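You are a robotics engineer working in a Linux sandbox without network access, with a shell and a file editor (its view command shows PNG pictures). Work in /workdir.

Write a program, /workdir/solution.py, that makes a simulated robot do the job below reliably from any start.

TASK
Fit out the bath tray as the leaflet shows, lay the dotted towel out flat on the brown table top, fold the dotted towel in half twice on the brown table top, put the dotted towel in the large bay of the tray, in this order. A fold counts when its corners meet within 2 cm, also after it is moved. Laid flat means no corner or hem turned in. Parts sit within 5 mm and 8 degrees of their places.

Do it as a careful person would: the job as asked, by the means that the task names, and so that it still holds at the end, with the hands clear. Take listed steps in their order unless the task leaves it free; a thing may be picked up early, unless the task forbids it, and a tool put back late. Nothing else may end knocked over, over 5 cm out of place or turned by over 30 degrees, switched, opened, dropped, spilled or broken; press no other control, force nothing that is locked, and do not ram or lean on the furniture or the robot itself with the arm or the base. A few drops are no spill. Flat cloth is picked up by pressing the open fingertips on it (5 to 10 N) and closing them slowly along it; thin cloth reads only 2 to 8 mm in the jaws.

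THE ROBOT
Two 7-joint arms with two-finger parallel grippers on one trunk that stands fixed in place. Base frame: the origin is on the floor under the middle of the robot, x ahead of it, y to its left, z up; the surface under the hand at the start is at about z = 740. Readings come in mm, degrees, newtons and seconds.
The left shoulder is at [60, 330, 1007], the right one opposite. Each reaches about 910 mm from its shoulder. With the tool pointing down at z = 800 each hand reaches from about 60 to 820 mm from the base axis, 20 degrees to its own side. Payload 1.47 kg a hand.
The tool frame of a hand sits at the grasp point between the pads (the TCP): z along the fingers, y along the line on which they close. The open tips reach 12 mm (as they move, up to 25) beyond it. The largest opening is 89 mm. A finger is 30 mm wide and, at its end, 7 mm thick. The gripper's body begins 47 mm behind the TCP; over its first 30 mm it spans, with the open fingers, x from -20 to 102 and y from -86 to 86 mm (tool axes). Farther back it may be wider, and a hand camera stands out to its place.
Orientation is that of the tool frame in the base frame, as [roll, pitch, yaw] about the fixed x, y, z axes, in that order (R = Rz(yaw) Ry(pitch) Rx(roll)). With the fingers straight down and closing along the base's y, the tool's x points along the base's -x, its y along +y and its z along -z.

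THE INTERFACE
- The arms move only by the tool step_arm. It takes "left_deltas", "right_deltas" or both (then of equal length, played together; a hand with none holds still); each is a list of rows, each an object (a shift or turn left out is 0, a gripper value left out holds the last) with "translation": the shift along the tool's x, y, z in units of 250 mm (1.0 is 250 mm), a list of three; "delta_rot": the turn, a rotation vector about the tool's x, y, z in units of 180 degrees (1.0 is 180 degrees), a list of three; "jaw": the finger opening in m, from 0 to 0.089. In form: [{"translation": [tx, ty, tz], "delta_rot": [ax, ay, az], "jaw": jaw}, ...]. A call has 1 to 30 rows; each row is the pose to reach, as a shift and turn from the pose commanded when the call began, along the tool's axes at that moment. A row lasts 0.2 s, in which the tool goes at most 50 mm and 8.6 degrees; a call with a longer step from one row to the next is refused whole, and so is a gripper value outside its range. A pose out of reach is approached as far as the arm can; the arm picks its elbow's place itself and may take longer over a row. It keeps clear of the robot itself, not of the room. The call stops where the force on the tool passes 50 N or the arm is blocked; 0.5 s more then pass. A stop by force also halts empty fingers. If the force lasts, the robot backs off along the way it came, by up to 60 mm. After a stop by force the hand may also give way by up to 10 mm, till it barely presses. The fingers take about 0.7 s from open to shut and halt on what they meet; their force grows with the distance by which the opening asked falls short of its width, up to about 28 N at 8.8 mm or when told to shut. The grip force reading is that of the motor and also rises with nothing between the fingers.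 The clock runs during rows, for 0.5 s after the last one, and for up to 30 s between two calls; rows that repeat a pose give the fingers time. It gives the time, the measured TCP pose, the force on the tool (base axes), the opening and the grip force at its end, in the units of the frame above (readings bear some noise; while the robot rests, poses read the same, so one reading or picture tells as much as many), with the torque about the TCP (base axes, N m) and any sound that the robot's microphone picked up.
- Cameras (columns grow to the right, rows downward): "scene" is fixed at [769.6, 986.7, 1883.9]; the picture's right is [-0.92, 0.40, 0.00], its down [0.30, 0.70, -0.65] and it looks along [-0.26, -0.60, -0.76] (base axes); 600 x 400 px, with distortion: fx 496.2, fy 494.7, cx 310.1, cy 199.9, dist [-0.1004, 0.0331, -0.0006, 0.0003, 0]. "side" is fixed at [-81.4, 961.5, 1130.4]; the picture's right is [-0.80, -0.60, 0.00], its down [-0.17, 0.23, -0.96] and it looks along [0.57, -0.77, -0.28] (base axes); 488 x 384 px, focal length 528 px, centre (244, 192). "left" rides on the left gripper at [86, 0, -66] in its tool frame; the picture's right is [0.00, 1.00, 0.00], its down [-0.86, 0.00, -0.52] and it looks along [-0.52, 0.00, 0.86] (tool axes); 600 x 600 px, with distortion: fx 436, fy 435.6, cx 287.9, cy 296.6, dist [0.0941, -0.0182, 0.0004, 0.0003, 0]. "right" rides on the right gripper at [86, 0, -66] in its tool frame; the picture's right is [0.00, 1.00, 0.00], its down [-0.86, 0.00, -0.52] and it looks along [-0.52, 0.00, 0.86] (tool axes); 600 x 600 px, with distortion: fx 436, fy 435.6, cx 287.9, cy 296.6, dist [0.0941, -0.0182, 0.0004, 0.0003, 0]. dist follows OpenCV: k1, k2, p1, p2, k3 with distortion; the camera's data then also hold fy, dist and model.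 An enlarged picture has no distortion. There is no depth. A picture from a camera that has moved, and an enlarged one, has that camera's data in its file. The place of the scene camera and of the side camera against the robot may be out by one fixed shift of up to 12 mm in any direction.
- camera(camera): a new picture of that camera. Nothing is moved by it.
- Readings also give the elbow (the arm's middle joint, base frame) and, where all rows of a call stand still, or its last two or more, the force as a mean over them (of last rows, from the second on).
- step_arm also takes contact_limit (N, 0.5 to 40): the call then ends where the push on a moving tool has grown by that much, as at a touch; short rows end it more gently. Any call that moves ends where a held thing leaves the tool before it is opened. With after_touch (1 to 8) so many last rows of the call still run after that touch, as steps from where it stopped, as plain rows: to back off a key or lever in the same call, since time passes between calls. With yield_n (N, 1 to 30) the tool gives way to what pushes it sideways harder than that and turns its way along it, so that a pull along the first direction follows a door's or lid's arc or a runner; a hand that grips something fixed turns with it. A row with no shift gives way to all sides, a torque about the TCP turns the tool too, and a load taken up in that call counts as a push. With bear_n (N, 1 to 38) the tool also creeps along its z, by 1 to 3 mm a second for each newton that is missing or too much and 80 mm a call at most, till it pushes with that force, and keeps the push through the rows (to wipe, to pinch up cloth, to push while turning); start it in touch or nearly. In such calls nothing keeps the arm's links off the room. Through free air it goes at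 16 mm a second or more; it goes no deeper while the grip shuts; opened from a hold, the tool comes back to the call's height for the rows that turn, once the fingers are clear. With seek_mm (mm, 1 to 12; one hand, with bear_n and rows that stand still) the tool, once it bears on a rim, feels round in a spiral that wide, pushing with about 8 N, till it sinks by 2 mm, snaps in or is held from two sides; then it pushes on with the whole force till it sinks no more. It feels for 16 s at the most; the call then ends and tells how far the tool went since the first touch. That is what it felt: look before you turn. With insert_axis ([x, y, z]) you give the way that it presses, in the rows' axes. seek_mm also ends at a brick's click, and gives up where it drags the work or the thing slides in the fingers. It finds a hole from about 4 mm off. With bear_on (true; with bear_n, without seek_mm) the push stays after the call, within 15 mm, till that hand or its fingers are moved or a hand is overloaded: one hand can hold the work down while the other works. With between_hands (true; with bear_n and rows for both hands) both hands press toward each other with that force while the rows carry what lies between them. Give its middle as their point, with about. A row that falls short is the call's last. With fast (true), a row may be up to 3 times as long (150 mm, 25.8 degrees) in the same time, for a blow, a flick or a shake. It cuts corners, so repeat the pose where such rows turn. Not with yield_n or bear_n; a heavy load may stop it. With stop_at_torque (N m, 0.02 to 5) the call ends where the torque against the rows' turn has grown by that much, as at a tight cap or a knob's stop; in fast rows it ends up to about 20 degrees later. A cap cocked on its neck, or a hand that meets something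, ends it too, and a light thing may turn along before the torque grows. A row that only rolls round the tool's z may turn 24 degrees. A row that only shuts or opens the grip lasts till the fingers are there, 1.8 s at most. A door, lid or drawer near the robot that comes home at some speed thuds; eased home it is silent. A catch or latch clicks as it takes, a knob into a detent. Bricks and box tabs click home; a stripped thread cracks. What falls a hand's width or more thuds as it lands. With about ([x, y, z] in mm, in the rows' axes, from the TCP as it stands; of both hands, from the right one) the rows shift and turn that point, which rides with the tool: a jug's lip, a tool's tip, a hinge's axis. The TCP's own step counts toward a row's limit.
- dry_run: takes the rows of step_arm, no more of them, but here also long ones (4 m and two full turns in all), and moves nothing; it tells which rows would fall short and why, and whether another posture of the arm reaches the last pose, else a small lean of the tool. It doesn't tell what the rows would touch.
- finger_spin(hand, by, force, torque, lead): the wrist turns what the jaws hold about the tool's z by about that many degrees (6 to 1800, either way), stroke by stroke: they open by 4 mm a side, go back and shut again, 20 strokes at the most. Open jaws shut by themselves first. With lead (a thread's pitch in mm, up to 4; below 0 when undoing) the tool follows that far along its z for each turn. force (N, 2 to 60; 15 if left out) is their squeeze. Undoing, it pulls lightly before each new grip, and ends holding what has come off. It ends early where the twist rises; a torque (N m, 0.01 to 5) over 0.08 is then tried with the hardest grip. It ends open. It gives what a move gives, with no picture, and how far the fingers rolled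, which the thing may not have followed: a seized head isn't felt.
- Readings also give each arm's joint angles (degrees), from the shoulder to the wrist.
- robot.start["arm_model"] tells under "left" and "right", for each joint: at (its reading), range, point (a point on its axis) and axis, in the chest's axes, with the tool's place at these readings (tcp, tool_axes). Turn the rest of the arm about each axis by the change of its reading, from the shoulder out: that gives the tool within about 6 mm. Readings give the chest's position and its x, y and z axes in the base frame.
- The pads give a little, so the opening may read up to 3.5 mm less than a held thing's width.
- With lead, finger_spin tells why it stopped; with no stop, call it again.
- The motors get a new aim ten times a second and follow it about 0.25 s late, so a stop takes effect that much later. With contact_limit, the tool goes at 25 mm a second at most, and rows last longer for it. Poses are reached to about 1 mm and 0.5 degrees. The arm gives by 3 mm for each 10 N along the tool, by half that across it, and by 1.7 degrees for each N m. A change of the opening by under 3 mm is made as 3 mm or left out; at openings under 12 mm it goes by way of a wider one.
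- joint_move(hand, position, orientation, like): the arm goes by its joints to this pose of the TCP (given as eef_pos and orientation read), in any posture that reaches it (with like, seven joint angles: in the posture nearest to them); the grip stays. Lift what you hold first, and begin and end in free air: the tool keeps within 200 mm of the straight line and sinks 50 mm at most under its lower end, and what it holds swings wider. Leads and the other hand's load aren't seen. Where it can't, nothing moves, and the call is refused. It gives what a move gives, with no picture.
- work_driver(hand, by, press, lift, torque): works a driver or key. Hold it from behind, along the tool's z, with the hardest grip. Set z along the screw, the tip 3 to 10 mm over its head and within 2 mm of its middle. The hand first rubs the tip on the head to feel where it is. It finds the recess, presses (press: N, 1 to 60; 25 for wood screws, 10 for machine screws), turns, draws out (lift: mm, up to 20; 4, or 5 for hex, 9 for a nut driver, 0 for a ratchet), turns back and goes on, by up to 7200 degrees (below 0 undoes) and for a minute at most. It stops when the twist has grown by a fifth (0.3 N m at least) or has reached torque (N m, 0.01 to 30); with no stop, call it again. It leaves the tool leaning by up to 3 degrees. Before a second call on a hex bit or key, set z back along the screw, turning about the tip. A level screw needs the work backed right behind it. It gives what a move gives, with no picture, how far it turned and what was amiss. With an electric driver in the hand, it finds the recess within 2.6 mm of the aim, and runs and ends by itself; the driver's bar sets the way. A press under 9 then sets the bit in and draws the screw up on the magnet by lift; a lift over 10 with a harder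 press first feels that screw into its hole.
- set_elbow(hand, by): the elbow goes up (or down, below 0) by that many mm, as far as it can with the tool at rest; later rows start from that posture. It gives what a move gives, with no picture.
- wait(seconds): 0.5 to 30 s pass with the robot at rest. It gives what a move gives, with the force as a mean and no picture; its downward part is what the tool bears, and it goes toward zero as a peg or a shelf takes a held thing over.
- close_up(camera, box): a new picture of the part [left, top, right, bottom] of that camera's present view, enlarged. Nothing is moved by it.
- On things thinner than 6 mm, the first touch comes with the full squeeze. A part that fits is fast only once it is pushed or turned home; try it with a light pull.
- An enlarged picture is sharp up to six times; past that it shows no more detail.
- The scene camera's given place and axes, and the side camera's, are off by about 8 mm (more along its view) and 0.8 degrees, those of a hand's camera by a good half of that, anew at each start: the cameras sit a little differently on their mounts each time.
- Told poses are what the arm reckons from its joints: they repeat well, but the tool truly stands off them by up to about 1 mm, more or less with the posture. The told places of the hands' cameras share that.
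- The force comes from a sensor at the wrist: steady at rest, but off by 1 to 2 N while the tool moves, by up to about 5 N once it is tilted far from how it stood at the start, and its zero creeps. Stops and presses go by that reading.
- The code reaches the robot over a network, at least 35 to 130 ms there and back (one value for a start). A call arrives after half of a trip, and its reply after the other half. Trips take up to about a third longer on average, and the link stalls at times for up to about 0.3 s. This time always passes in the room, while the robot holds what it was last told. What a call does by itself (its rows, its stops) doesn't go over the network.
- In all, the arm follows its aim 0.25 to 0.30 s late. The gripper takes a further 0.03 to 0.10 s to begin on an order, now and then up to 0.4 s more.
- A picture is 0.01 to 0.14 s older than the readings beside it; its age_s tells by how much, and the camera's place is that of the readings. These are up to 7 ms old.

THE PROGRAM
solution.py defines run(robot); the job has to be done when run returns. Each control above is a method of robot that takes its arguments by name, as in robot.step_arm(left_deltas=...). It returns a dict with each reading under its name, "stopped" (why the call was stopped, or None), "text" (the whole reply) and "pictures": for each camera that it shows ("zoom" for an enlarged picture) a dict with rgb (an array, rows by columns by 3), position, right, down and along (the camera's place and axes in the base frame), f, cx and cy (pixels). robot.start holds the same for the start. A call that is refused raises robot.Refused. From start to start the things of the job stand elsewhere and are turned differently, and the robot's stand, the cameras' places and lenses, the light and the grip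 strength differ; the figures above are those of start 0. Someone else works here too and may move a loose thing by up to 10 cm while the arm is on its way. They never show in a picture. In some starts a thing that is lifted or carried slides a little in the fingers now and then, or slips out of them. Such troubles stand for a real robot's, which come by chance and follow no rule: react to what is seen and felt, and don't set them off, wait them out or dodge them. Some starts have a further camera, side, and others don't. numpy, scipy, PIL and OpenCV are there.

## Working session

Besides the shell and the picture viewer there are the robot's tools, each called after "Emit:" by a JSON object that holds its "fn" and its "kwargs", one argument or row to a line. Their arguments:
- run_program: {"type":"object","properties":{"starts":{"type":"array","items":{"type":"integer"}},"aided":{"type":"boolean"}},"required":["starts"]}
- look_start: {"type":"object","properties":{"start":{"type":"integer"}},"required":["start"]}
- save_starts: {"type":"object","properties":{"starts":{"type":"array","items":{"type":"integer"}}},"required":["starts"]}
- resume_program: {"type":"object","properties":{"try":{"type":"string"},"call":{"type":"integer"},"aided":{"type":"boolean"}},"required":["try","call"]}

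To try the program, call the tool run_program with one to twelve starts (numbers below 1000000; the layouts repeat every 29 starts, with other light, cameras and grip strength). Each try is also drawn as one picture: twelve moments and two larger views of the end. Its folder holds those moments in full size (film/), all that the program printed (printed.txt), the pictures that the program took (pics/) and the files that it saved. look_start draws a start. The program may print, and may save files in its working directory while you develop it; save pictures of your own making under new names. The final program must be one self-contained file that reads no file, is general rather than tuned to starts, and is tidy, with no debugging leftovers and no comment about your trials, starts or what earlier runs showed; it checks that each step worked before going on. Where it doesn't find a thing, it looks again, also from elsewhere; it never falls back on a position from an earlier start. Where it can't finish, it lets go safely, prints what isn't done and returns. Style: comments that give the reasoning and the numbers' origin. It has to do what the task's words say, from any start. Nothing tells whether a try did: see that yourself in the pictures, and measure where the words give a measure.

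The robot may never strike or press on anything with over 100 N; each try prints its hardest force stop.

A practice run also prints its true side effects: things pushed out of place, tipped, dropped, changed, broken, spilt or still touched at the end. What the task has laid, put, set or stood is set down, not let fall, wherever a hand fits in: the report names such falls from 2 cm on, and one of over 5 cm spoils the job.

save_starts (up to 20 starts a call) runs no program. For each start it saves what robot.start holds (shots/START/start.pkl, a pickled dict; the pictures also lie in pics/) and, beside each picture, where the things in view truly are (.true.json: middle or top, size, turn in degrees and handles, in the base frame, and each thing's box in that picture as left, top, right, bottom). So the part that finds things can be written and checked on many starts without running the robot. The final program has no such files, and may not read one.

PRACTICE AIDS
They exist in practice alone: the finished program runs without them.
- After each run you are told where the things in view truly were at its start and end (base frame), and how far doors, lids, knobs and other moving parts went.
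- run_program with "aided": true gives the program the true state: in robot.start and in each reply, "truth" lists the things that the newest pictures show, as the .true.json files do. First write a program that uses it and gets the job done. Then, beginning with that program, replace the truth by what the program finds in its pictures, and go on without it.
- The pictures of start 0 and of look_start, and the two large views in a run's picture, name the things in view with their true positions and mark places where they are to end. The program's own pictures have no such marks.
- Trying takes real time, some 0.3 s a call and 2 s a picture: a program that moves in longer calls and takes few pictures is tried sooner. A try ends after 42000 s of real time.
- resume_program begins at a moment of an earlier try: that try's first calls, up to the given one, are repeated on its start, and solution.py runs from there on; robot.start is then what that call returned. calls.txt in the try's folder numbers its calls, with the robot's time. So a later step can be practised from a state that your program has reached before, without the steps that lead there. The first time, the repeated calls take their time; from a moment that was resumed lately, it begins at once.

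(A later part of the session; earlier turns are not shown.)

```bash
cd /workdir && wc -l src/*.py && cat src/i_fold.py
```

```text
   232 src/a_rig.py
   165 src/b_models.py
   249 src/c_vision.py
   112 src/d_scene.py
   379 src/e_cell.py
   364 src/f_parts.py
   190 src/g_cloth.py
   344 src/h_towel.py
   473 src/i_fold.py
    17 src/z_run.py
  2525 total


# ---------------------------------------------------------------------------------------------
# Spreading, folding and stowing the towel
# ---------------------------------------------------------------------------------------------

# A fold's arc: how far along and how high, as shares of the whole way, and the angle at which
# the side hem then leaves the jaws. It stays under the half circle, so that it pulls nothing.
ARC = np.array([(0.15, 0.19, 45), (0.32, 0.36, 75), (0.5, 0.45, 100), (0.72, 0.32, 130),
                (0.9, 0.14, 160), (1, 0, 180)])
TRAIL_ANGLES = (90, 100, 130, 165, 180)
HANDS = ('right', 'left')       # in the order of a frame's corners


def trail(end, forward, drop, drag):
    """Points for the fingertips that lay down cloth which hangs `drop` below them.

    Its lower end lands while the hand is already moving on, so it trails and is not tucked under.
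    """
    marks = ((drop + drag + 25, drop + 35), (0.8 * drop + 0.9 * drag, 0.8 * drop),
             (0.42 * drop + 0.6 * drag, 0.38 * drop), (30 + 0.2 * drag, 27), (0, 7))
    return [at_height(end - back * forward, TABLE + height) for back, height in marks]


def corner_way(hand, heading, points, edges):
    """Poses through these points, from this heading on, with the tool's x along the edges."""
    way = []
    for point, edge in zip(points, edges):
        down = unit(edge * edge[2] - UP)
        pose = pose_from(point, np.array([edge, np.cross(down, edge), down]).T, heading)
        heading = pose[3]
        way.append(tip_pose(hand, point, heading, pose[4:]))
    return way


def pad_edges(across, forward, angles, tilt=0.7):
    """How the pads' lower edge has to run for a held corner to stay smooth: at 45 to both hems.

    One hem goes `across` to the other hand; the other leaves at these angles from `forward`,
    downward at 90 and backward at 180. A shorter `forward` or a lesser tilt spares the wrist.
    """
    return unit([[*across - cos * forward, tilt * sin] for cos, sin in toward(angles)])


def mirrored(tip, target):
    """A tip as it lies once it is folded over onto the target."""
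    forward = unit(target - tip.place)
    return Tip(target, tip.inward - 2 * forward * (tip.inward @ forward))


def fold_way(pinch, other, target, floor, tilt):
    """Poses that take a pinch over the arc, with a hem spanned from it to the other pinch."""
    tip = pinch.tip
    start, end = tip.bite(pinch.bite), mirrored(tip, target).bite(pinch.bite)
    forward, across = unit(end - start), other.tip.place - tip.place
    across = unit(across - forward * (across @ forward))
    points = at_height(start + ARC[:, :1] * (end - start), floor + 7 + ARC[:, 1] * norm(end - start))
    slant = (tip.inward @ across) / (tip.inward @ forward)      # 1 at a corner, 0 square on a hem
    edges = pad_edges(across, slant * forward, ARC[:, 2], slant * tilt)
    facing = np.sign(tool_axes(pinch.pose)[:2, 0] @ across)
    return corner_way(pinch.hand, pinch.pose[3], points, facing * edges)


def later_pinches(right, left):
    """Hand, tip, facing and layers of the pinches that follow the first fold.

    They are at the strip's left corners, next to its crease there, and in the middle of its
    right end. The crease stands up as a loop and so seems displaced; the near corners tell
    where it is.
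    """
    along, across = toward(angle_of(right - left) + np.array([0, 90]))
    return (('right', Tip(left, along + across), 1, 2),
            ('left', Tip(left + 140 * across - 6 * along, along), -1, 2),
            ('right', Tip(right + SHORT / 4 * across, -along), 1, 4))


def by_hands(frame, wanted):
    """These corners of the frame, the near and then the far ones, each by the hand on its side."""
    for pair in sorted({k // 2 for k in wanted}):
        yield {HANDS[k % 2]: frame[k] for k in wanted if k // 2 == pair}


class Folder(ClothHands):
    """Each step looks first, does one thing, and gives the step that is to follow.

    The towel is laid out beside the tray with its long hems across. Its far half is folded
    toward the robot and then its left half to the right, so that all corners end near right.
    """

    def __init__(self, cell):
        super().__init__(cell)
        self.shunned = []       # places where pinching has led nowhere
        self.kept = []          # pinches that were kept from one laying down to the next
        self.touch_ups = []     # what has been tried since the towel was last laid or folded
        self.retry = None       # the step to go on with after a trouble
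        self.corner = self.find_room()

    def tray_side(self):
        return self.cell.things[TRAY].skin[:, 1].max()

    def find_room(self):
        """Where the flat towel's far right corner had best be, for the hands to do both folds."""
        nearest = np.array([self.cell.table_edge + SHORT, self.tray_side()])
        points = self.cell.obstacles()[::2]
        tree = cKDTree(points[points[:, 2] < TABLE + 30, :2])

        def room(corner):
            near_right, near_left, far_right, far_left = map(
                Tip, corner + grid((-SHORT, 0), (0, LONG)), toward([45, -45, 135, 225]))
            far_right.place[0] -= 10        # it can be slid away from the leaflet
            pinches = [Pinch('right', near_right, -1), Pinch('left', near_left, 1),
                       Pinch('right', far_right, 1), Pinch('left', far_left, -1),
                       Pinch('left', Tip(corner - (SHORT / 2 + 22) * AHEAD, LEFTWARD), 1)]
            pinches += [Pinch(*each) for each in later_pinches(near_right.place, near_left.place)]
            towel = corner + grid(np.linspace(-SHORT, 0, 30), np.linspace(0, LONG, 30))
            gaps = [clearance(pinch.pose, pinch.opening, points) for pinch in pinches]
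            gaps += [505 - spare_reach(pinch.hand, pinch.pose) for pinch in pinches]
            gaps += [2 * (corner[0] - nearest[0]), 2 * tree.query(towel)[0].min()]
            strain = sum(pinch.strain for pinch in pinches)
            return -np.exp(-np.array(gaps) / 10).sum() - strain / 15 - corner[0] / 80

        return max(nearest + grid(range(5, 110, 6), range(45, 200, 10)), key=room)

    # Spreading ---------------------------------------------------------------------------------

    def promise(self, pinch):
        tried = sum(norm(place - pinch.tip.place) < 40 for place in self.shunned)
        return pinch.tip.score - 0.4 * tried

    def merit(self, pair):
        """How much two pinches promise: most do two true corners with a long hem between them."""
        left, right = (self.cell.pose(pinch.hand) if pinch.hand in self.holds else pinch.pose
                       for pinch in pair)
        line = (left - right)[:2]
        swing = wrap(angle_of(line) - 90)
        if norm(line) < 170 or abs(swing) > 120:
            return -np.inf
        merit = min(norm(line), 300) / 600 - abs(swing) / 900 - 0.8 * (norm(line) > LONG + 10)
        for pinch in pair:
            if pinch.hand not in self.holds:
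                tip, to_other = pinch.tip, -SIDE[pinch.hand] * unit(line)
                merit += self.promise(pinch)
                if tip.hems is not None:
                    merit += (tip.hems @ to_other > 0.85) @ [0.5, -0.3]
                # Turning to the hang should not wind the cloth round.
                twist = wrap(angle_of(tip.inward) - angle_of(to_other))
                merit -= abs(pinch.pose[3] - 180 * SIDE[pinch.hand] - swing - twist) / 600
        return merit

    def choose(self, tips):
        """Pinches for the empty hands; a single one if no two hands can take it at once."""
        options = {}
        for hand in SIDE:
            pinches = (Pinch(hand, tip, facing) for tip in tips for facing in (1, -1))
            options[hand] = ([self.holds[hand]] if hand in self.holds
                             else list(filter(self.can_pinch, pinches)))
        best = max(itertools.product(*options.values()), key=self.merit, default=None)
        if best and self.merit(best) > -1:
            # The near one first: it can then lean out from under the other's forearm.
            return sorted((pinch for pinch in best if pinch.hand not in self.holds),
                          key=lambda pinch: pinch.pose[0])
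        singles = options['left'] + options['right']
        if self.holds or not singles:
            raise Trouble('the towel offers no place to take it by')
        return [max(singles, key=self.promise)]

    def stretch(self):
        """Hang the towel between the hands and part them till it is taut; gives the span."""
        cell = self.cell
        poses = {hand: cell.pose(hand) for hand in SIDE}
        left, right = (fingertips(pose) for pose in poses.values())
        apart, swing = norm((left - right)[:2]), wrap(angle_of(left - right) - 90)
        span = min(apart - 10, 330)
        start, top = (left + right) / 2, at_height(self.corner + [-260, LONG / 2], TABLE + 330)
        ways = {hand: [] for hand in SIDE}
        for share, rise in ((0, 0.25), (0.25, 0.65), (0.5, 0.9), (0.75, 1), (1, 1)):
            middle = start + (top - start) * [share, share, rise]
            half = toward(90 + (1 - share) * swing) * (apart + rise * (span - apart)) / 2
            for hand, pose in poses.items():
                heading = pose[3] + share * (180 * SIDE[hand] - pose[3])
                ways[hand].append(tip_pose(hand, middle + [*SIDE[hand] * half, 0], heading))
        self.carry(kept_apart(ways), 45)
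        cell.glide({hand: shifted(way[-1], [0, SIDE[hand] * (440 - span) / 2, 0])
                    for hand, way in ways.items()}, step=5, contact_limit=2.5)
        return norm(fingertips(cell.pose('left')) - fingertips(cell.pose('right')))

    def lay(self, span, drop, drag, facings=None):
        """Go from the hang down and ahead to where the far hem is to lie."""
        def ways(hand, shift):
            side = SIDE[hand]
            end = self.corner + shift + [-0.7 * BITE, 0.7 * BITE + span * (side > 0)]
            # Dragging draws the near hem out; the hands keep 180 from the robot's middle.
            points = trail(end, AHEAD, drop, min(drag, end[0] - drop - 205))
            for swing, lean in itertools.product((1, 0.6), (0, 12, 24)):    # away from the leaflet
                edges = np.eye(3)[[0] * len(points)]
                if facings:
                    edges = facings[hand] * pad_edges(-side * LEFTWARD, swing * AHEAD, TRAIL_ANGLES)
                way = corner_way(hand, 180 * side, points, edges)
                way[2:] = [tip_pose(hand, point, pose[3], pose[4:] + lean * AHEAD)
                           for point, pose in zip(points[2:], way[2:])]
                if self.is_clear(hand, way, 14):
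                    yield way

        shifts = ([0, 0], [-8, 10], [10, -10], [-16, 25], [30, 0], [-30, 45], [-45, 70])
        plans = ({hand: next(ways(hand, shift), None) for hand in SIDE} for shift in shifts)
        self.carry(self.first_clear(plan for plan in plans if all(plan.values())), 35)

    def lay_open(self, span):
        """Lay it by a diagonal or a short hem, so that its other two corners lie open.

        By a diagonal, the half that hung toward the robot ends on top. The hand whose long hem
        runs along that half keeps its hold, and the other is to take that hem's far end.
        """
        keeper, drop = 'right', LONG - 25
        if span > LONG - 50:
            keeper, drop = min(HANDS, key=lambda hand: self.holds[hand].long_side), 245
        self.lay(span - 10, drop, min(self.corner[0] - self.cell.table_edge - drop - 50, 30))
        pinch, freed = self.holds[keeper], [OTHER[keeper]]
        if pinch.tip.hems is None and span < 430 or self.kept.count(pinch) == 2:
            freed.append(keeper)
        self.kept.append(pinch)
        self.shunned = [self.cell.place(freed[0])[:2]]
        for hand in freed:
            self.let_go(hand, SIDE[hand] * LEFTWARD)

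    def draw_out(self, hand):
        """Lift the towel with one hand, and lay it down at its full length along the table."""
        cell = self.cell
        if self.holds.pop(OTHER[hand], None):
            cell.grip(OPEN, OTHER[hand])
        cell.park(OTHER[hand])
        pose, outward = cell.pose(hand), SIDE[hand] * LEFTWARD
        roll = np.clip(wrist_roll(hand, pose), -150, 150)

        def with_roll(point):
            heading = angle_of(point - shoulder(hand)) + SIDE[hand] * (180 + roll)
            return tip_pose(hand, point, heading)

        end = np.array([self.corner[0] - 190, self.tray_side() + 330]) + 235 * outward
        ways = self.first_clear({hand: list(map(with_roll, trail(end, outward, 390, drag)))}
                                for drag in (20, -50, -110))
        cell.travel(hand, with_roll(at_height(fingertips(pose), TABLE + 430)))
        self.carry(ways, 45)
        self.centre = end - 210 * outward
        self.let_go(hand, outward)

    def put_down(self):
        """Leave the towel to the hand that more surely has a corner."""
        self.draw_out(max(self.holds, key=lambda hand: self.holds[hand].tip.score))

    def spread(self, corners=()):
        """Take the towel by two points and lay it down anew; the span tells which they were."""
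        cell = self.cell
        tips = [Tip(corner.bite(max(corner.missing - 3, 0)), corner.inward) for corner in corners]
        pinches = self.choose(tips or self.overview().tips())
        self.shunned += [pinch.tip.place for pinch in pinches]
        self.take(*pinches)
        self.shunned, self.touch_ups = [], []
        self.centre = self.corner + [-SHORT / 2, LONG / 2]
        facings = {hand: pinch.long_side or np.sign(
            cell.axes(hand)[:, 0] @ (cell.place(OTHER[hand]) - cell.place(hand)))
            for hand, pinch in self.holds.items()}
        span = self.stretch() if len(self.holds) == 2 else 0
        # Between the jaws a short hem spans about 270, a long one 360 and a diagonal 440.
        if 320 < span < 400:
            self.lay(span - 1, SHORT - 0.7 * BITE, 100, facings)
            for hand, side in SIDE.items():
                self.let_go(hand, unit(AHEAD + side * LEFTWARD))
            return self.smooth
        if span > 235:
            self.lay_open(span)
        else:
            self.put_down()
        return self.spread

    def smooth(self):
        """See to the corners and pull out wrinkles; fold the towel once it lies flat."""
        cloth, done = self.overview(), self.touch_ups
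        frame = cloth.frame()
        near = np.array([corner.place for corner in frame[:2]])
        turned_in = [k for k in range(4) if frame[k].missing > 7.5]
        slacks = [SHORT, SHORT, LONG, LONG] - cloth.sides()
        if slacks.max() > 50 or cloth.area < 0.88 * LONG * SHORT:
            return self.unfold if cloth.measures(SHORT / 2, LONG) else self.spread
        if turned_in and all(done.count(k) < 2 for k in turned_in):
            done += turned_in
            for corners in by_hands(frame, turned_in):
                self.iron(corners, depth=np.clip(40 + 2 * max(
                    corner.missing for corner in corners.values()), 55, 95))
        elif turned_in or slacks[:2].max() > 18 or cloth.area < 0.95 * LONG * SHORT:
            # What strokes don't bring out is tucked under; taken by its near hem, it turns over.
            return self.spread(frame[:2])
        elif slacks[2:].max() > 10 and done.count('tug') < 3:
            done.append('tug')
            right, left = frame[:2] if slacks[2] > slacks[3] else frame[2:]
            # 10 mm past taut and back, so that the cloth does not snap back.
            pulls = np.outer(slacks[2:].max() + [10, 3], unit(left.place - right.place)) / 2
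            self.slide({'right': right, 'left': left}, {'right': -pulls, 'left': pulls})
        elif not all(self.can_pinch(self.fitting(*each, 2), 2) for each in later_pinches(*near)):
            strays = self.corner + grid([-SHORT], (0, LONG)) - near
            if 'shift' in done or norm(strays).max() > 35:
                return self.spread(frame[:2])
            done.append('shift')
            self.slide(dict(zip(HANDS, frame)), dict(zip(HANDS, strays[:, None])))
        else:
            # The lower half gives way by some 5 mm, and a corner that falls short can be seen
            # and put right, while one that overshoots hides its mate.
            pinches = [Pinch('right', frame[2], 1), Pinch('left', frame[3], -1)]
            return self.fold(pinches, near + [9, -4], self.fold_again)
        return self.smooth

    # Folding -----------------------------------------------------------------------------------

    def made_room_for(self, pinch):
        """A single corner that lies too close to the leaflet is first slid toward the robot."""
        hand, tip = pinch.hand, pinch.tip
        if pinch.layers == 1 and not self.can_pinch(pinch):
            for back in np.outer(range(10, 61, 5), AHEAD):
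                moved = Pinch(hand, Tip(tip.place - back, tip.inward), pinch.facing)
                if self.can_pinch(moved, 4):
                    self.slide({hand: tip}, {hand: [-back - 6 * AHEAD, -back - 3 * AHEAD]})
                    return moved
        return pinch

    def fold(self, pinches, targets, following):
        """Take an end by two places and lay them over onto the same two of the other end."""
        layers = pinches[0].layers
        floor = TABLE + layers * LAYER
        ways = self.first_clear({pinch.hand: fold_way(pinch, other, target, floor, tilt)
                                 for pinch, other, target in zip(pinches, pinches[::-1], targets)}
                                for tilt in (0.7 / layers, 0.3 / layers, 0))
        self.take(*map(self.made_room_for, pinches))
        self.carry(ways)
        self.centre = self.centre + (targets[0] - pinches[0].tip.place) / 4
        self.retry, self.touch_ups = following, []
        ends = {pinch.hand: mirrored(pinch.tip, target) for pinch, target in zip(pinches, targets)}
        for pinch in pinches[::-1]:
            self.let_go(pinch.hand, -ends[pinch.hand].inward, floor, SWING * (pinch.bite - 12))
        self.iron(ends, floor + layers * LAYER, pinches[0].bite + 28)
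        return following

    def true_up(self, cloth, insets, top):
        """Bring the top layer's corners onto those beneath; tells if anything was done.

        By hand, `insets` gives a corner of the frame and how far inside it the top one is wanted.
        """
        frame, done = cloth.frame(), self.touch_ups
        found = [corner for corner in cloth.corners() if corner.score > 0.9]
        corners, shifts = {}, {}
        for hand, (k, inset) in insets.items():
            wanted = Tip(frame[k].bite(inset), frame[k].inward)
            near = [corner for corner in found if corner.inward @ wanted.inward > 0.9
                    and norm(corner.place - wanted.place) < 60]
            if not near and hand not in done:
                done.append(hand)
                self.iron({hand: frame[k]}, top, 90)
                return True
            corners[hand] = min(near, key=lambda corner: norm(corner.place - wanted.place),
                                default=wanted)
            shifts[hand] = [wanted.place - corners[hand].place]
        if norm(list(shifts.values())).max() < 7 or done.count('slide') == 2:
            return False
        done.append('slide')
        self.slide(corners, shifts, top)
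        return True

    def fold_again(self):
        """Fold the strip's left end over: its two corners in one hand, its crease in the other."""
        top = TABLE + 2 * LAYER
        cloth = self.overview(440, top)
        if not cloth.measures(SHORT / 2, LONG):
            return self.unfold
        # At the left the lower layer is to go round the outside of the next fold.
        if self.true_up(cloth, {'right': (0, 2), 'left': (1, 8)}, top):
            return self.fold_again
        right, left = (corner.place for corner in cloth.frame()[:2])
        along, across = toward(angle_of(right - left) + np.array([0, 90]))
        pinches = [self.fitting(*each) for each in later_pinches(right, left)[:2]]
        return self.fold(pinches, [right - 3 * along, right + 145 * across + 3 * along], self.stow)

    def unfold(self):
        """A pinch with both fingers on the cloth takes the top layer alone; the rest falls open."""
        frame = self.overview(440).frame()
        pinches = [Pinch('right', Tip(corner.bite(depth), corner.inward, free=0), facing, 2)
                   for depth in (30, 60) for corner in frame for facing in (-1, 1)]
        self.take(next(filter(self.can_pinch, pinches), pinches[0]))
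        self.put_down()
        return self.spread

    def stow(self):
        """Take all layers at the open end, and trail it into the bay over the tray's far wall."""
        cell, top = self.cell, TABLE + 4 * LAYER
        cloth = self.overview(340, top)
        if not cloth.measures(SHORT / 2, LONG / 2):
            return self.unfold
        if self.true_up(cloth, {'right': (0, 3)}, top):
            return self.stow
        cell.view_tray()
        tray, hem = cell.things[TRAY], cloth.middle(0, 2)
        hem.place += OFFSET * toward(angle_of(hem.inward) + 90)
        floor = tray.world(BAY_FLOOR + [0, OFFSET, 0])
        pinch = self.fitting('right', hem, 1, 4)
        skew = wrap(angle_of(pinch.tip.inward) - angle_of(hem.inward))
        way = [tip_pose('right', at_height(hem.bite(depth), TABLE + height), pinch.pose[3])
               for depth, height in ((80, 110), (130, 200), (130, 300))]
        marks = ((150, 295), (155, 180), (90, 145), (10, 80), (-30, 35), (pinch.bite - 108, 14))
        heading = wrap(tray.yaw) - 270 + skew
        way += [tip_pose('right', floor + tray.axes @ [ahead, 0, height], heading)
                for ahead, height in marks]
        ways = self.first_clear([{'right': way}])
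        self.take(pinch)
        self.carry(ways)
        self.centre, self.retry, self.touch_ups = floor[:2], self.inspect, []
        self.let_go('right', -toward(tray.yaw + skew), floor[2] + 3 * LAYER, 24 * SWING)
        end = Tip(tray.world(BAY_FLOOR - [103, -OFFSET, 0])[:2], tray.axes[:2, 0])
        self.iron({'right': end}, floor[2] + 4 * LAYER, 90)
        return self.inspect

    def inspect(self):
        """The packet has to lie whole within the bay, with its corners (near left) together."""
        tray = self.cell.things[TRAY]
        top = tray.world(BAY_FLOOR)[2] + 4 * LAYER
        cloth = self.overview(400, top)
        beyond = abs(tray.local(at_height(cloth.outline, top)) - BAY_FLOOR)[:, :2] - BAY_SIZE / 2
        if beyond.max() > 15 or not cloth.measures(LONG / 2, SHORT / 2):
            return self.unfold
        return self.inspect if self.true_up(cloth, {'right': (1, 3)}, top) else None

    def recover(self):
        """Let go of what lies on the table, lay down what still hangs, and draw back."""
        cell = self.cell
        self.holds = {hand: pinch for hand, pinch in self.holds.items() if self.has_cloth(hand)}
        with contextlib.suppress(*TROUBLES):
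            for hand in SIDE:
                if cell.place(hand)[2] < TABLE + 80:
                    self.holds.pop(hand, None)
                    cell.grip(30, hand)
                    cell.glide({hand: lifted_to(cell.pose(hand), TABLE + 150)})
            if self.holds:
                self.put_down()
            for hand in SIDE:
                cell.park(hand)
        if not self.holds:
            with contextlib.suppress(Trouble):
                cell.straighten()

    def run(self):
        """Go from step to step; if one keeps leading nowhere, shake the towel out and begin anew.

        Tells if the towel is stowed. One pass takes some 15 steps, so there is room for three.
        """
        step, repeats = self.spread, 0
        self.recover()
        for _ in range(45):
            self.retry = step
            try:
                following = step()
            except TROUBLES as trouble:
                print(f'Trying again: {trouble}.')
                following, repeats = self.retry, repeats + 3
                self.recover()
            if following is None:
                return True
            repeats = repeats + 1 if following == step else 0
            if repeats >= 10:
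                following, repeats = self.spread if step == self.unfold else self.unfold, 0
            step = following
        self.recover()
        return False


SWING = 1
OFFSET = 0
```

```bash
cd /workdir && cat src/h_towel.py
```

```text
# ---------------------------------------------------------------------------------------------
# Handling cloth
# ---------------------------------------------------------------------------------------------

LAYER = 1.9             # the cloth's thickness, as the fingertips feel it
BITE = 36.0             # how far in from a corner the inner finger comes down
SKEWS = (0, 10, -10, 20, -20)
AHEAD, LEFTWARD = np.eye(2)


def fingertips(pose):
    """The middle of the shut fingers' ends (30 by 14), at the height of their lowest edge."""
    axes = tool_axes(pose)
    return pose[:3] + axes[:, 2] * tip_length(0) - UP * (abs(axes[2, :2]) @ [15, 7])


def tip_pose(hand, point, heading, lean=(0, 0), kept=np.zeros(2)):
    """The pose with the shut fingertips at this point, turned and leant as the arm needs it.

    Its lean in the direction `kept` is not lessened for that.
    """
    pose = np.array([*point, heading, *lean], float)
    roll, outward = wrist_roll(hand, pose), unit(pose[:2] - shoulder(hand)[:2])
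    pose[3] += SIDE[hand] * (np.clip(roll, -158, 158) - roll)
    for _ in range(40):
        pose[:3] += point - fingertips(pose)
        spare = spare_reach(hand, pose)
        if 7 < spare < 500:
            break
        change = outward * np.sign(100 - spare)
        pose[4:] += unit(change - min(change @ kept, 0) * kept)
    return pose


def pad_end(pose, opening, side):
    """The lower edge of the pad that stands to this side."""
    axes = tool_axes(pose)
    return pose[:3] + axes @ [0, np.sign(axes[:2, 1] @ side) * opening / 2, tip_length(opening)]


def arms_meet(poses, margin=0):
    """Seen from above, a wrist has to stay 130 from the other forearm, and the hands 8 apart."""
    wrists = {hand: (pose[:3] - 247 * tool_axes(pose)[:, 2])[:2] for hand, pose in poses.items()}
    arms = min(norm(np.linspace(wrists[hand], shoulder(hand)[:2]) - wrists[OTHER[hand]]).min()
               for hand in SIDE)
    hands = clearance(poses['left'], 30, np.vstack(hand_parts(poses['right'], 30)), floor=False)
    return min(arms - 130, hands - 8) < margin


def lean_apart(poses, hands):
    """Lean these hands to their own sides, about their fingertips, till the arms are clear."""
    poses = dict(poses)
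    for hand in list(hands) * 14:
        pose = poses[hand]
        if -SIDE[hand] * pose[5] > 34 or not arms_meet(poses):
            break
        poses[hand] = tip_pose(hand, fingertips(pose), pose[3], pose[4:] - [0, 3 * SIDE[hand]])
    return poses


def kept_apart(ways):
    """The same ways, with the hands leaning apart wherever two come close."""
    if len(ways) == 1:
        return ways
    stages = [lean_apart(zip(ways, poses), SIDE) for poses in zip(*ways.values())]
    return {hand: [stage[hand] for stage in stages] for hand in ways}


class Pinch:
    """A hand's way to take cloth, with the jaws closing along the tip's inward way.

    The inner finger comes down `bite` in from the edge and stays, while the outer one sweeps
    the edge up to it. `facing` is the side to which the hand's camera looks.
    """

    def __init__(self, hand, tip, facing, layers=1):
        self.hand, self.tip, self.facing, self.layers = hand, tip, facing, layers
        self.bite = BITE + 8 * (layers - 1)     # the outer layers have farther to go round
        self.opening = self.bite + 10
        shut, wide = at_height([tip.bite(self.bite), tip.bite(self.bite / 2 - 5)], TABLE)
        heading = in_range(hand, [*wide, angle_of(tip.inward) + 90 * facing, 0, 0])[3]
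        self.hover = tip_pose(hand, wide + 140 * UP, heading)
        self.inward, lean = toward(self.hover[3] - 90 * facing), 0
        for point, opening in ((shut, 0), (wide, self.opening)):
            straddle = self.straddle(layers * LAYER - 1, opening)
            lean = tip_pose(hand, point, heading, lean + straddle, self.inward)[4:] - straddle
        self.pose = tip_pose(hand, wide, heading, lean, self.inward)
        self.strain = norm(self.pose[4:])
        # Lifting straight up would drag the towel along.
        self.lifted = tip_pose(hand, shut + [*12 * self.inward, 24], heading)
        # On which side of the jaws, along the tool's x, a true corner's long hem comes out.
        self.long_side = 0 if tip.hems is None else -np.sign(toward(self.pose[3]) @ tip.hems[0])

    def straddle(self, step, opening):
        """The lean that has the outer finger on the table and the inner one a step higher."""
        return np.degrees(step / (max(opening, 0.3 * self.opening) + 7)) * self.inward


class ClothHands:
    """Looks at the towel, takes it, carries it and lets go of it."""

    def __init__(self, cell):
        self.cell = cell
        self.centre = None      # about where the towel is
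        self.outline = None     # as the last overview showed it
        self.holds = {}         # by hand: the pinch with which it has the towel

    # Looking -----------------------------------------------------------------------------------

    def find(self):
        cell = self.cell
        for lookouts in (LOOKOUTS, MORE_LOOKOUTS):
            if len(cell.heap) == 0:
                cell.note_heap([view for hand in SIDE for view in cell.scan(hand, lookouts)])
        if len(cell.heap) == 0:
            raise Trouble('the towel was not found')
        self.centre, cell.heap = np.median(cell.heap, 0)[:2], np.empty((0, 3))

    def overview(self, height=520, top=TABLE + LAYER):
        """See the whole towel from above, with a hand that holds nothing."""
        cell = self.cell
        if self.centre is None:
            self.find()
        far_right = self.centre[1] < max(-180, cell.things[TRAY].centre[1] + 143)
        hand = 'right' if 'left' in self.holds or far_right and not self.holds else 'left'
        if OTHER[hand] not in self.holds:
            cell.park(OTHER[hand])
        for _ in range(3):
            # Aimed short of the middle, as the fingers fill the picture's lowest third.
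            point = at_height(self.centre - 0.22 * height * AHEAD, TABLE)
            view = cell.look_at(hand, point, height, 180, 10)
            cloth = Cloth(view, self.centre, 330, top + 1, cell.hand_parts(OTHER[hand]))
            if cloth.area < 5000:
                self.centre = None
                raise Trouble('the towel is no longer where it was')
            last, self.centre, self.outline = self.centre, cloth.box().mean(0), cloth.outline
            if self.holds or not cloth.cut.any() or norm(self.centre - last) < 15:
                break
        return cloth

    def aim(self, pinch, leeway):
        """Go over the place and look again; a single corner is measured anew from there."""
        cell, hand, tip = self.cell, pinch.hand, pinch.tip
        self.make_room(hand, pinch.pose, pinch.hover)
        cell.travel(hand, pinch.hover, OPEN)
        cloth = Cloth(cell.look(hand), tip.place, 110, covers=cell.hand_parts(OTHER[hand]))
        for seen in cloth.tips() if pinch.layers == 1 else ():
            shift = norm(seen.place - tip.place)
            if shift < leeway and seen.inward @ tip.inward > 0.6:
                aimed = Pinch(hand, seen, pinch.facing)
                better = seen.hems is not None or tip.hems is None or shift > 10
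                return aimed if better and self.can_pinch(aimed) else pinch
        near = cloth.outline[~cloth.cut & (norm(cloth.outline - tip.place) < 70)]
        if len(near) == 0 or np.quantile(cKDTree(self.outline).query(near)[0], 0.6) > leeway / 2:
            raise Trouble('the towel has moved')
        return pinch

    # Taking and letting go ---------------------------------------------------------------------

    def is_clear(self, hand, way, opening):
        points = self.cell.obstacles()
        return (all(reachable(hand, pose) for pose in way)
                and all(clearance(pose, opening, points) > 2 for pose in way[::-1]))

    def first_clear(self, plans, opening=10):
        for ways in map(kept_apart, plans):
            if all(self.is_clear(hand, way, opening) for hand, way in ways.items()):
                return ways
        raise Trouble('there is no room to lay the towel')

    def can_pinch(self, pinch, margin=0):
        """Leant by more than 10 degrees, a pad's far end stands 5 mm off the cloth."""
        opening = pinch.opening + 2 * (pinch.layers - 1 + margin)
        return (pinch.strain + margin < 10.5 and pinch.pose[0] > self.cell.table_edge
                and self.is_clear(pinch.hand, [pinch.hover, pinch.pose], opening))

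    def fitting(self, hand, tip, facing, layers, margin=0):
        """The pinch at this tip, a little askew if there is no room for it otherwise."""
        tips = [Tip(tip.place, toward(angle_of(tip.inward) + skew)) for skew in SKEWS]
        pinches = [Pinch(hand, each, facing, layers) for each in tips]
        return next((pinch for pinch in pinches if self.can_pinch(pinch, margin)), pinches[0])

    def make_room(self, hand, *way):
        """Get the other hand out of the way of these poses: it parks, or leans if it has cloth."""
        cell, other = self.cell, OTHER[hand]
        for pose in way:
            poses = {hand: pose, other: cell.pose(other)}
            if other in self.holds and arms_meet(poses):
                leant = lean_apart(poses, [other])[other]
                cell.move(self.first_clear({other: [shifted(leant, rise * UP)]}
                                           for rise in (0, 20, 40)))
            elif other not in self.holds and arms_meet(poses, 35):
                cell.park(other)

    def touch(self, hand, pose, opening, height):
        """Feel down toward a pose from that far above; gives it as it is at the first touch."""
        cell = self.cell
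        cell.move({hand: shifted(pose, height * UP)}, opening=opening)
        cell.glide({hand: shifted(pose, -5 * UP)}, step=4, contact_limit=3)
        return lifted_to(pose, cell.place(hand)[2] + 0.3 * max(cell.force(hand)[2], 0))

    def close_on(self, pinch):
        """Press the open fingertips down, shut them slowly and lift what they have."""
        cell, hand, widest = self.cell, pinch.hand, pinch.opening
        self.make_room(hand, pinch.pose, pinch.lifted)
        pose = self.touch(hand, pinch.pose, widest, 20 if pinch.tip.score > 0.6 else 45)
        anchor = pad_end(pose, widest, pinch.inward)
        gap = np.clip(pad_end(pose, widest, -pinch.inward)[2] - TABLE - 1, 0, 9) * pinch.tip.free

        def standing(opening):
            leant = pose + [0, 0, 0, 0, *pinch.straddle(gap, opening)]
            return shifted(leant, anchor - pad_end(leant, opening, pinch.inward))

        if gap > LAYER:
            anchor = pad_end(self.touch(hand, standing(widest), widest, 6), widest, pinch.inward)
        openings = np.r_[widest, np.linspace(widest, 0, int(widest / 6) + 2), 0, 0]
        # Arm and pads give 0.45 mm a newton, so 3.5 mm past the first touch press with 8 N. The
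        # fingers are a row late, and a row that moved them alone would wait for them.
        path = [shifted(standing(opening), (0.4 * (row % 2) - 3.7) * UP)
                for row, opening in enumerate([widest, *openings[:-1]])]
        cell.play({hand: path}, openings)
        cell.glide({hand: pinch.lifted}, step=15)
        if self.has_cloth(hand):
            self.holds[hand] = pinch

    def has_cloth(self, hand):
        return 1.0 < self.cell.opening(hand) < 22

    def take(self, *pinches):
        """Pinch with one hand after the other; one that misses looks and tries again."""
        if not all(map(self.can_pinch, pinches)):
            raise Trouble('the hands cannot take the towel where it lies')
        for pinch in pinches:
            for leeway in (25, 50, 50):
                if pinch.hand not in self.holds:
                    self.close_on(self.aim(pinch, leeway))
            if pinch.hand not in self.holds:
                raise Trouble(f'the {pinch.hand} hand does not get hold of the towel')

    def carry(self, ways, step=30):
        self.cell.move(ways, step=step)
        if not all(map(self.has_cloth, self.holds)):
            raise Trouble('the towel slipped out')

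    def let_go(self, hand, outward, floor=TABLE, reach=24):
        """Open, and lay the end that stood in the jaws over outward, as the cloth keeps a bend.

        The inner finger stays at first, then swings round the bend so as not to drag, and pats
        the end down at `reach` from there.
        """
        cell, pose = self.cell, self.cell.pose(hand)
        root = at_height(fingertips(pose), floor)
        openings = np.array([10, 20, 30, 30])
        marks = [(0, 7), *zip(openings / 2, [8] * 4), (15, 18),
                 *zip(15 + reach * np.array([0.6, 0.9, 1]), (18, 10, 0))]
        points = [root + [*out * outward, rise] for out, rise in marks]
        # Close to the leaflet the hand leans away from it, and at worst leaves the swing out.
        way = self.first_clear(({hand: [tip_pose(hand, point, pose[3], (lean, 0))
                                        for point in points[:count]]}
                                for count in (9 if reach else 6, 6) for lean in (0, 10, 20, 30)),
                               30)[hand]
        self.make_room(hand, way[0])
        if norm(pose - way[0]) > 4:
            cell.glide({hand: way[0]})
        cell.play({hand: way[1:5]}, openings)
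        self.holds.pop(hand, None)
        if way[6:]:
            cell.glide({hand: way[5:]}, step=6, contact_limit=5)
        cell.move({hand: [backed_off(cell.pose(hand), 40), backed_off(way[3], 100)]})

    # Smoothing ---------------------------------------------------------------------------------

    def iron(self, edges, top=TABLE + LAYER, depth=55):
        """Flatten what is curled or turned over at these hands' edges, whose top is that high.

        It is a pinch played backward: the inner finger holds the cloth down `depth` in, while
        the outer one skims outward, rising a little to lift a hook over, and pats the very edge.
        """
        cell = self.cell
        ahead = np.r_[depth - 20, depth - 20, np.linspace(depth - 20, 2, int(depth / 8)), 2, 2, 2]
        openings = depth - 7 - ahead        # the finger's end is 7 thick
        heights = np.interp(ahead, (2, 11, 23, 40), (2, 5, 3.5, 3))
        heights[-2:] = -4

        def way(hand, edge, facing, tilt):
            pin = at_height(edge.bite(depth), top - 2.5)
            heading = in_range(hand, [*pin, angle_of(edge.inward) + 90 * facing, 0, 0])[3]
            upright = tip_pose(hand, at_height(edge.bite(depth / 2), top), heading,
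                               tilt * toward(heading))
            poses = []
            for opening, height in zip(np.r_[openings[0], openings[:-1]], np.r_[3, heights[:-1]]):
                lean = min((height + 1) / (opening + 7), 0.14)
                pose = upright.copy()
                pose[4:] -= (np.degrees(lean) + upright[4:] @ edge.inward) * edge.inward
                lift = 7 * max(lean, 0) + 15 * abs(tool_axes(pose)[2, 0])
                poses.append(shifted(pose, pin + lift * UP - pad_end(pose, opening, edge.inward)))
            return [shifted(poses[0], 7 * UP), *poses, shifted(poses[-1], 15 * UP)]

        ways = {}
        for skew, (hand, edge) in itertools.product(SKEWS, edges.items()):
            if hand in ways:
                continue
            edge = Tip(edge.place, toward(angle_of(edge.inward) + skew))
            options = [way(hand, edge, facing, tilt) for tilt in (0, 8, -8) for facing in (1, -1)]
            heading = cell.pose(hand)[3]
            for each in sorted(options, key=lambda way: 20 * norm(way[-1][4:])
                               + abs(way[0][3] - heading)):
                if self.is_clear(hand, [each[0], each[-2]], depth - 9):
                    ways.setdefault(hand, each)
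        together = len(ways) == 2 and not arms_meet({hand: way[0] for hand, way in ways.items()})
        for group in [ways] if together else [{hand: ways[hand]} for hand in ways]:
            for hand, poses in group.items():
                self.make_room(hand, poses[0])
                cell.travel(hand, shifted(poses[0], 45 * UP), openings[0])
            cell.move({hand: poses[0] for hand, poses in group.items()}, step=25)
            cell.play(group, np.r_[openings[0], openings, openings[-1]])
            cell.move({hand: shifted(poses[-1], 80 * UP) for hand, poses in group.items()})

    def point_at(self, hand, corner, top):
        """Bring the shut fingers over the cloth inside a corner; gives the pose that is on it."""
        cell, point = self.cell, at_height(corner.bite(34), top)
        for spin, lean in itertools.product((90, 135, 45, 0), (0, 12, 24)):
            headings = [in_range(hand, [*point, heading, 0, 0])[3]
                        for heading in angle_of(corner.inward) + spin + np.array([0, 180])]
            for heading in sorted(headings, key=lambda heading: abs(heading - cell.pose(hand)[3])):
                pose = tip_pose(hand, point, heading, -lean * corner.inward)
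                if self.is_clear(hand, [pose], 25):
                    self.make_room(hand, pose)
                    cell.travel(hand, shifted(pose, 60 * UP), 0)
                    return pose
        raise Trouble(f'the {hand} hand cannot get at a corner')

    def slide(self, corners, shifts, top=TABLE + LAYER):
        """Press these hands' fingertips on near corners, and take the top layer through shifts."""
        cell, ways = self.cell, {}
        for hand, corner in corners.items():
            pose = self.touch(hand, self.point_at(hand, corner, top - 2), 0, 18)
            marks = np.repeat([(0, 0), *shifts[hand]], 2, 0)    # 2 mm past the touch are 4 N
            ways[hand] = [shifted(pose, [*shift, -2]) for shift in marks]
            ways[hand].append(shifted(ways[hand][-1], 16 * UP))
        cell.move(ways, step=9)
        cell.move({hand: shifted(way[-1], 75 * UP) for hand, way in ways.items()})
```

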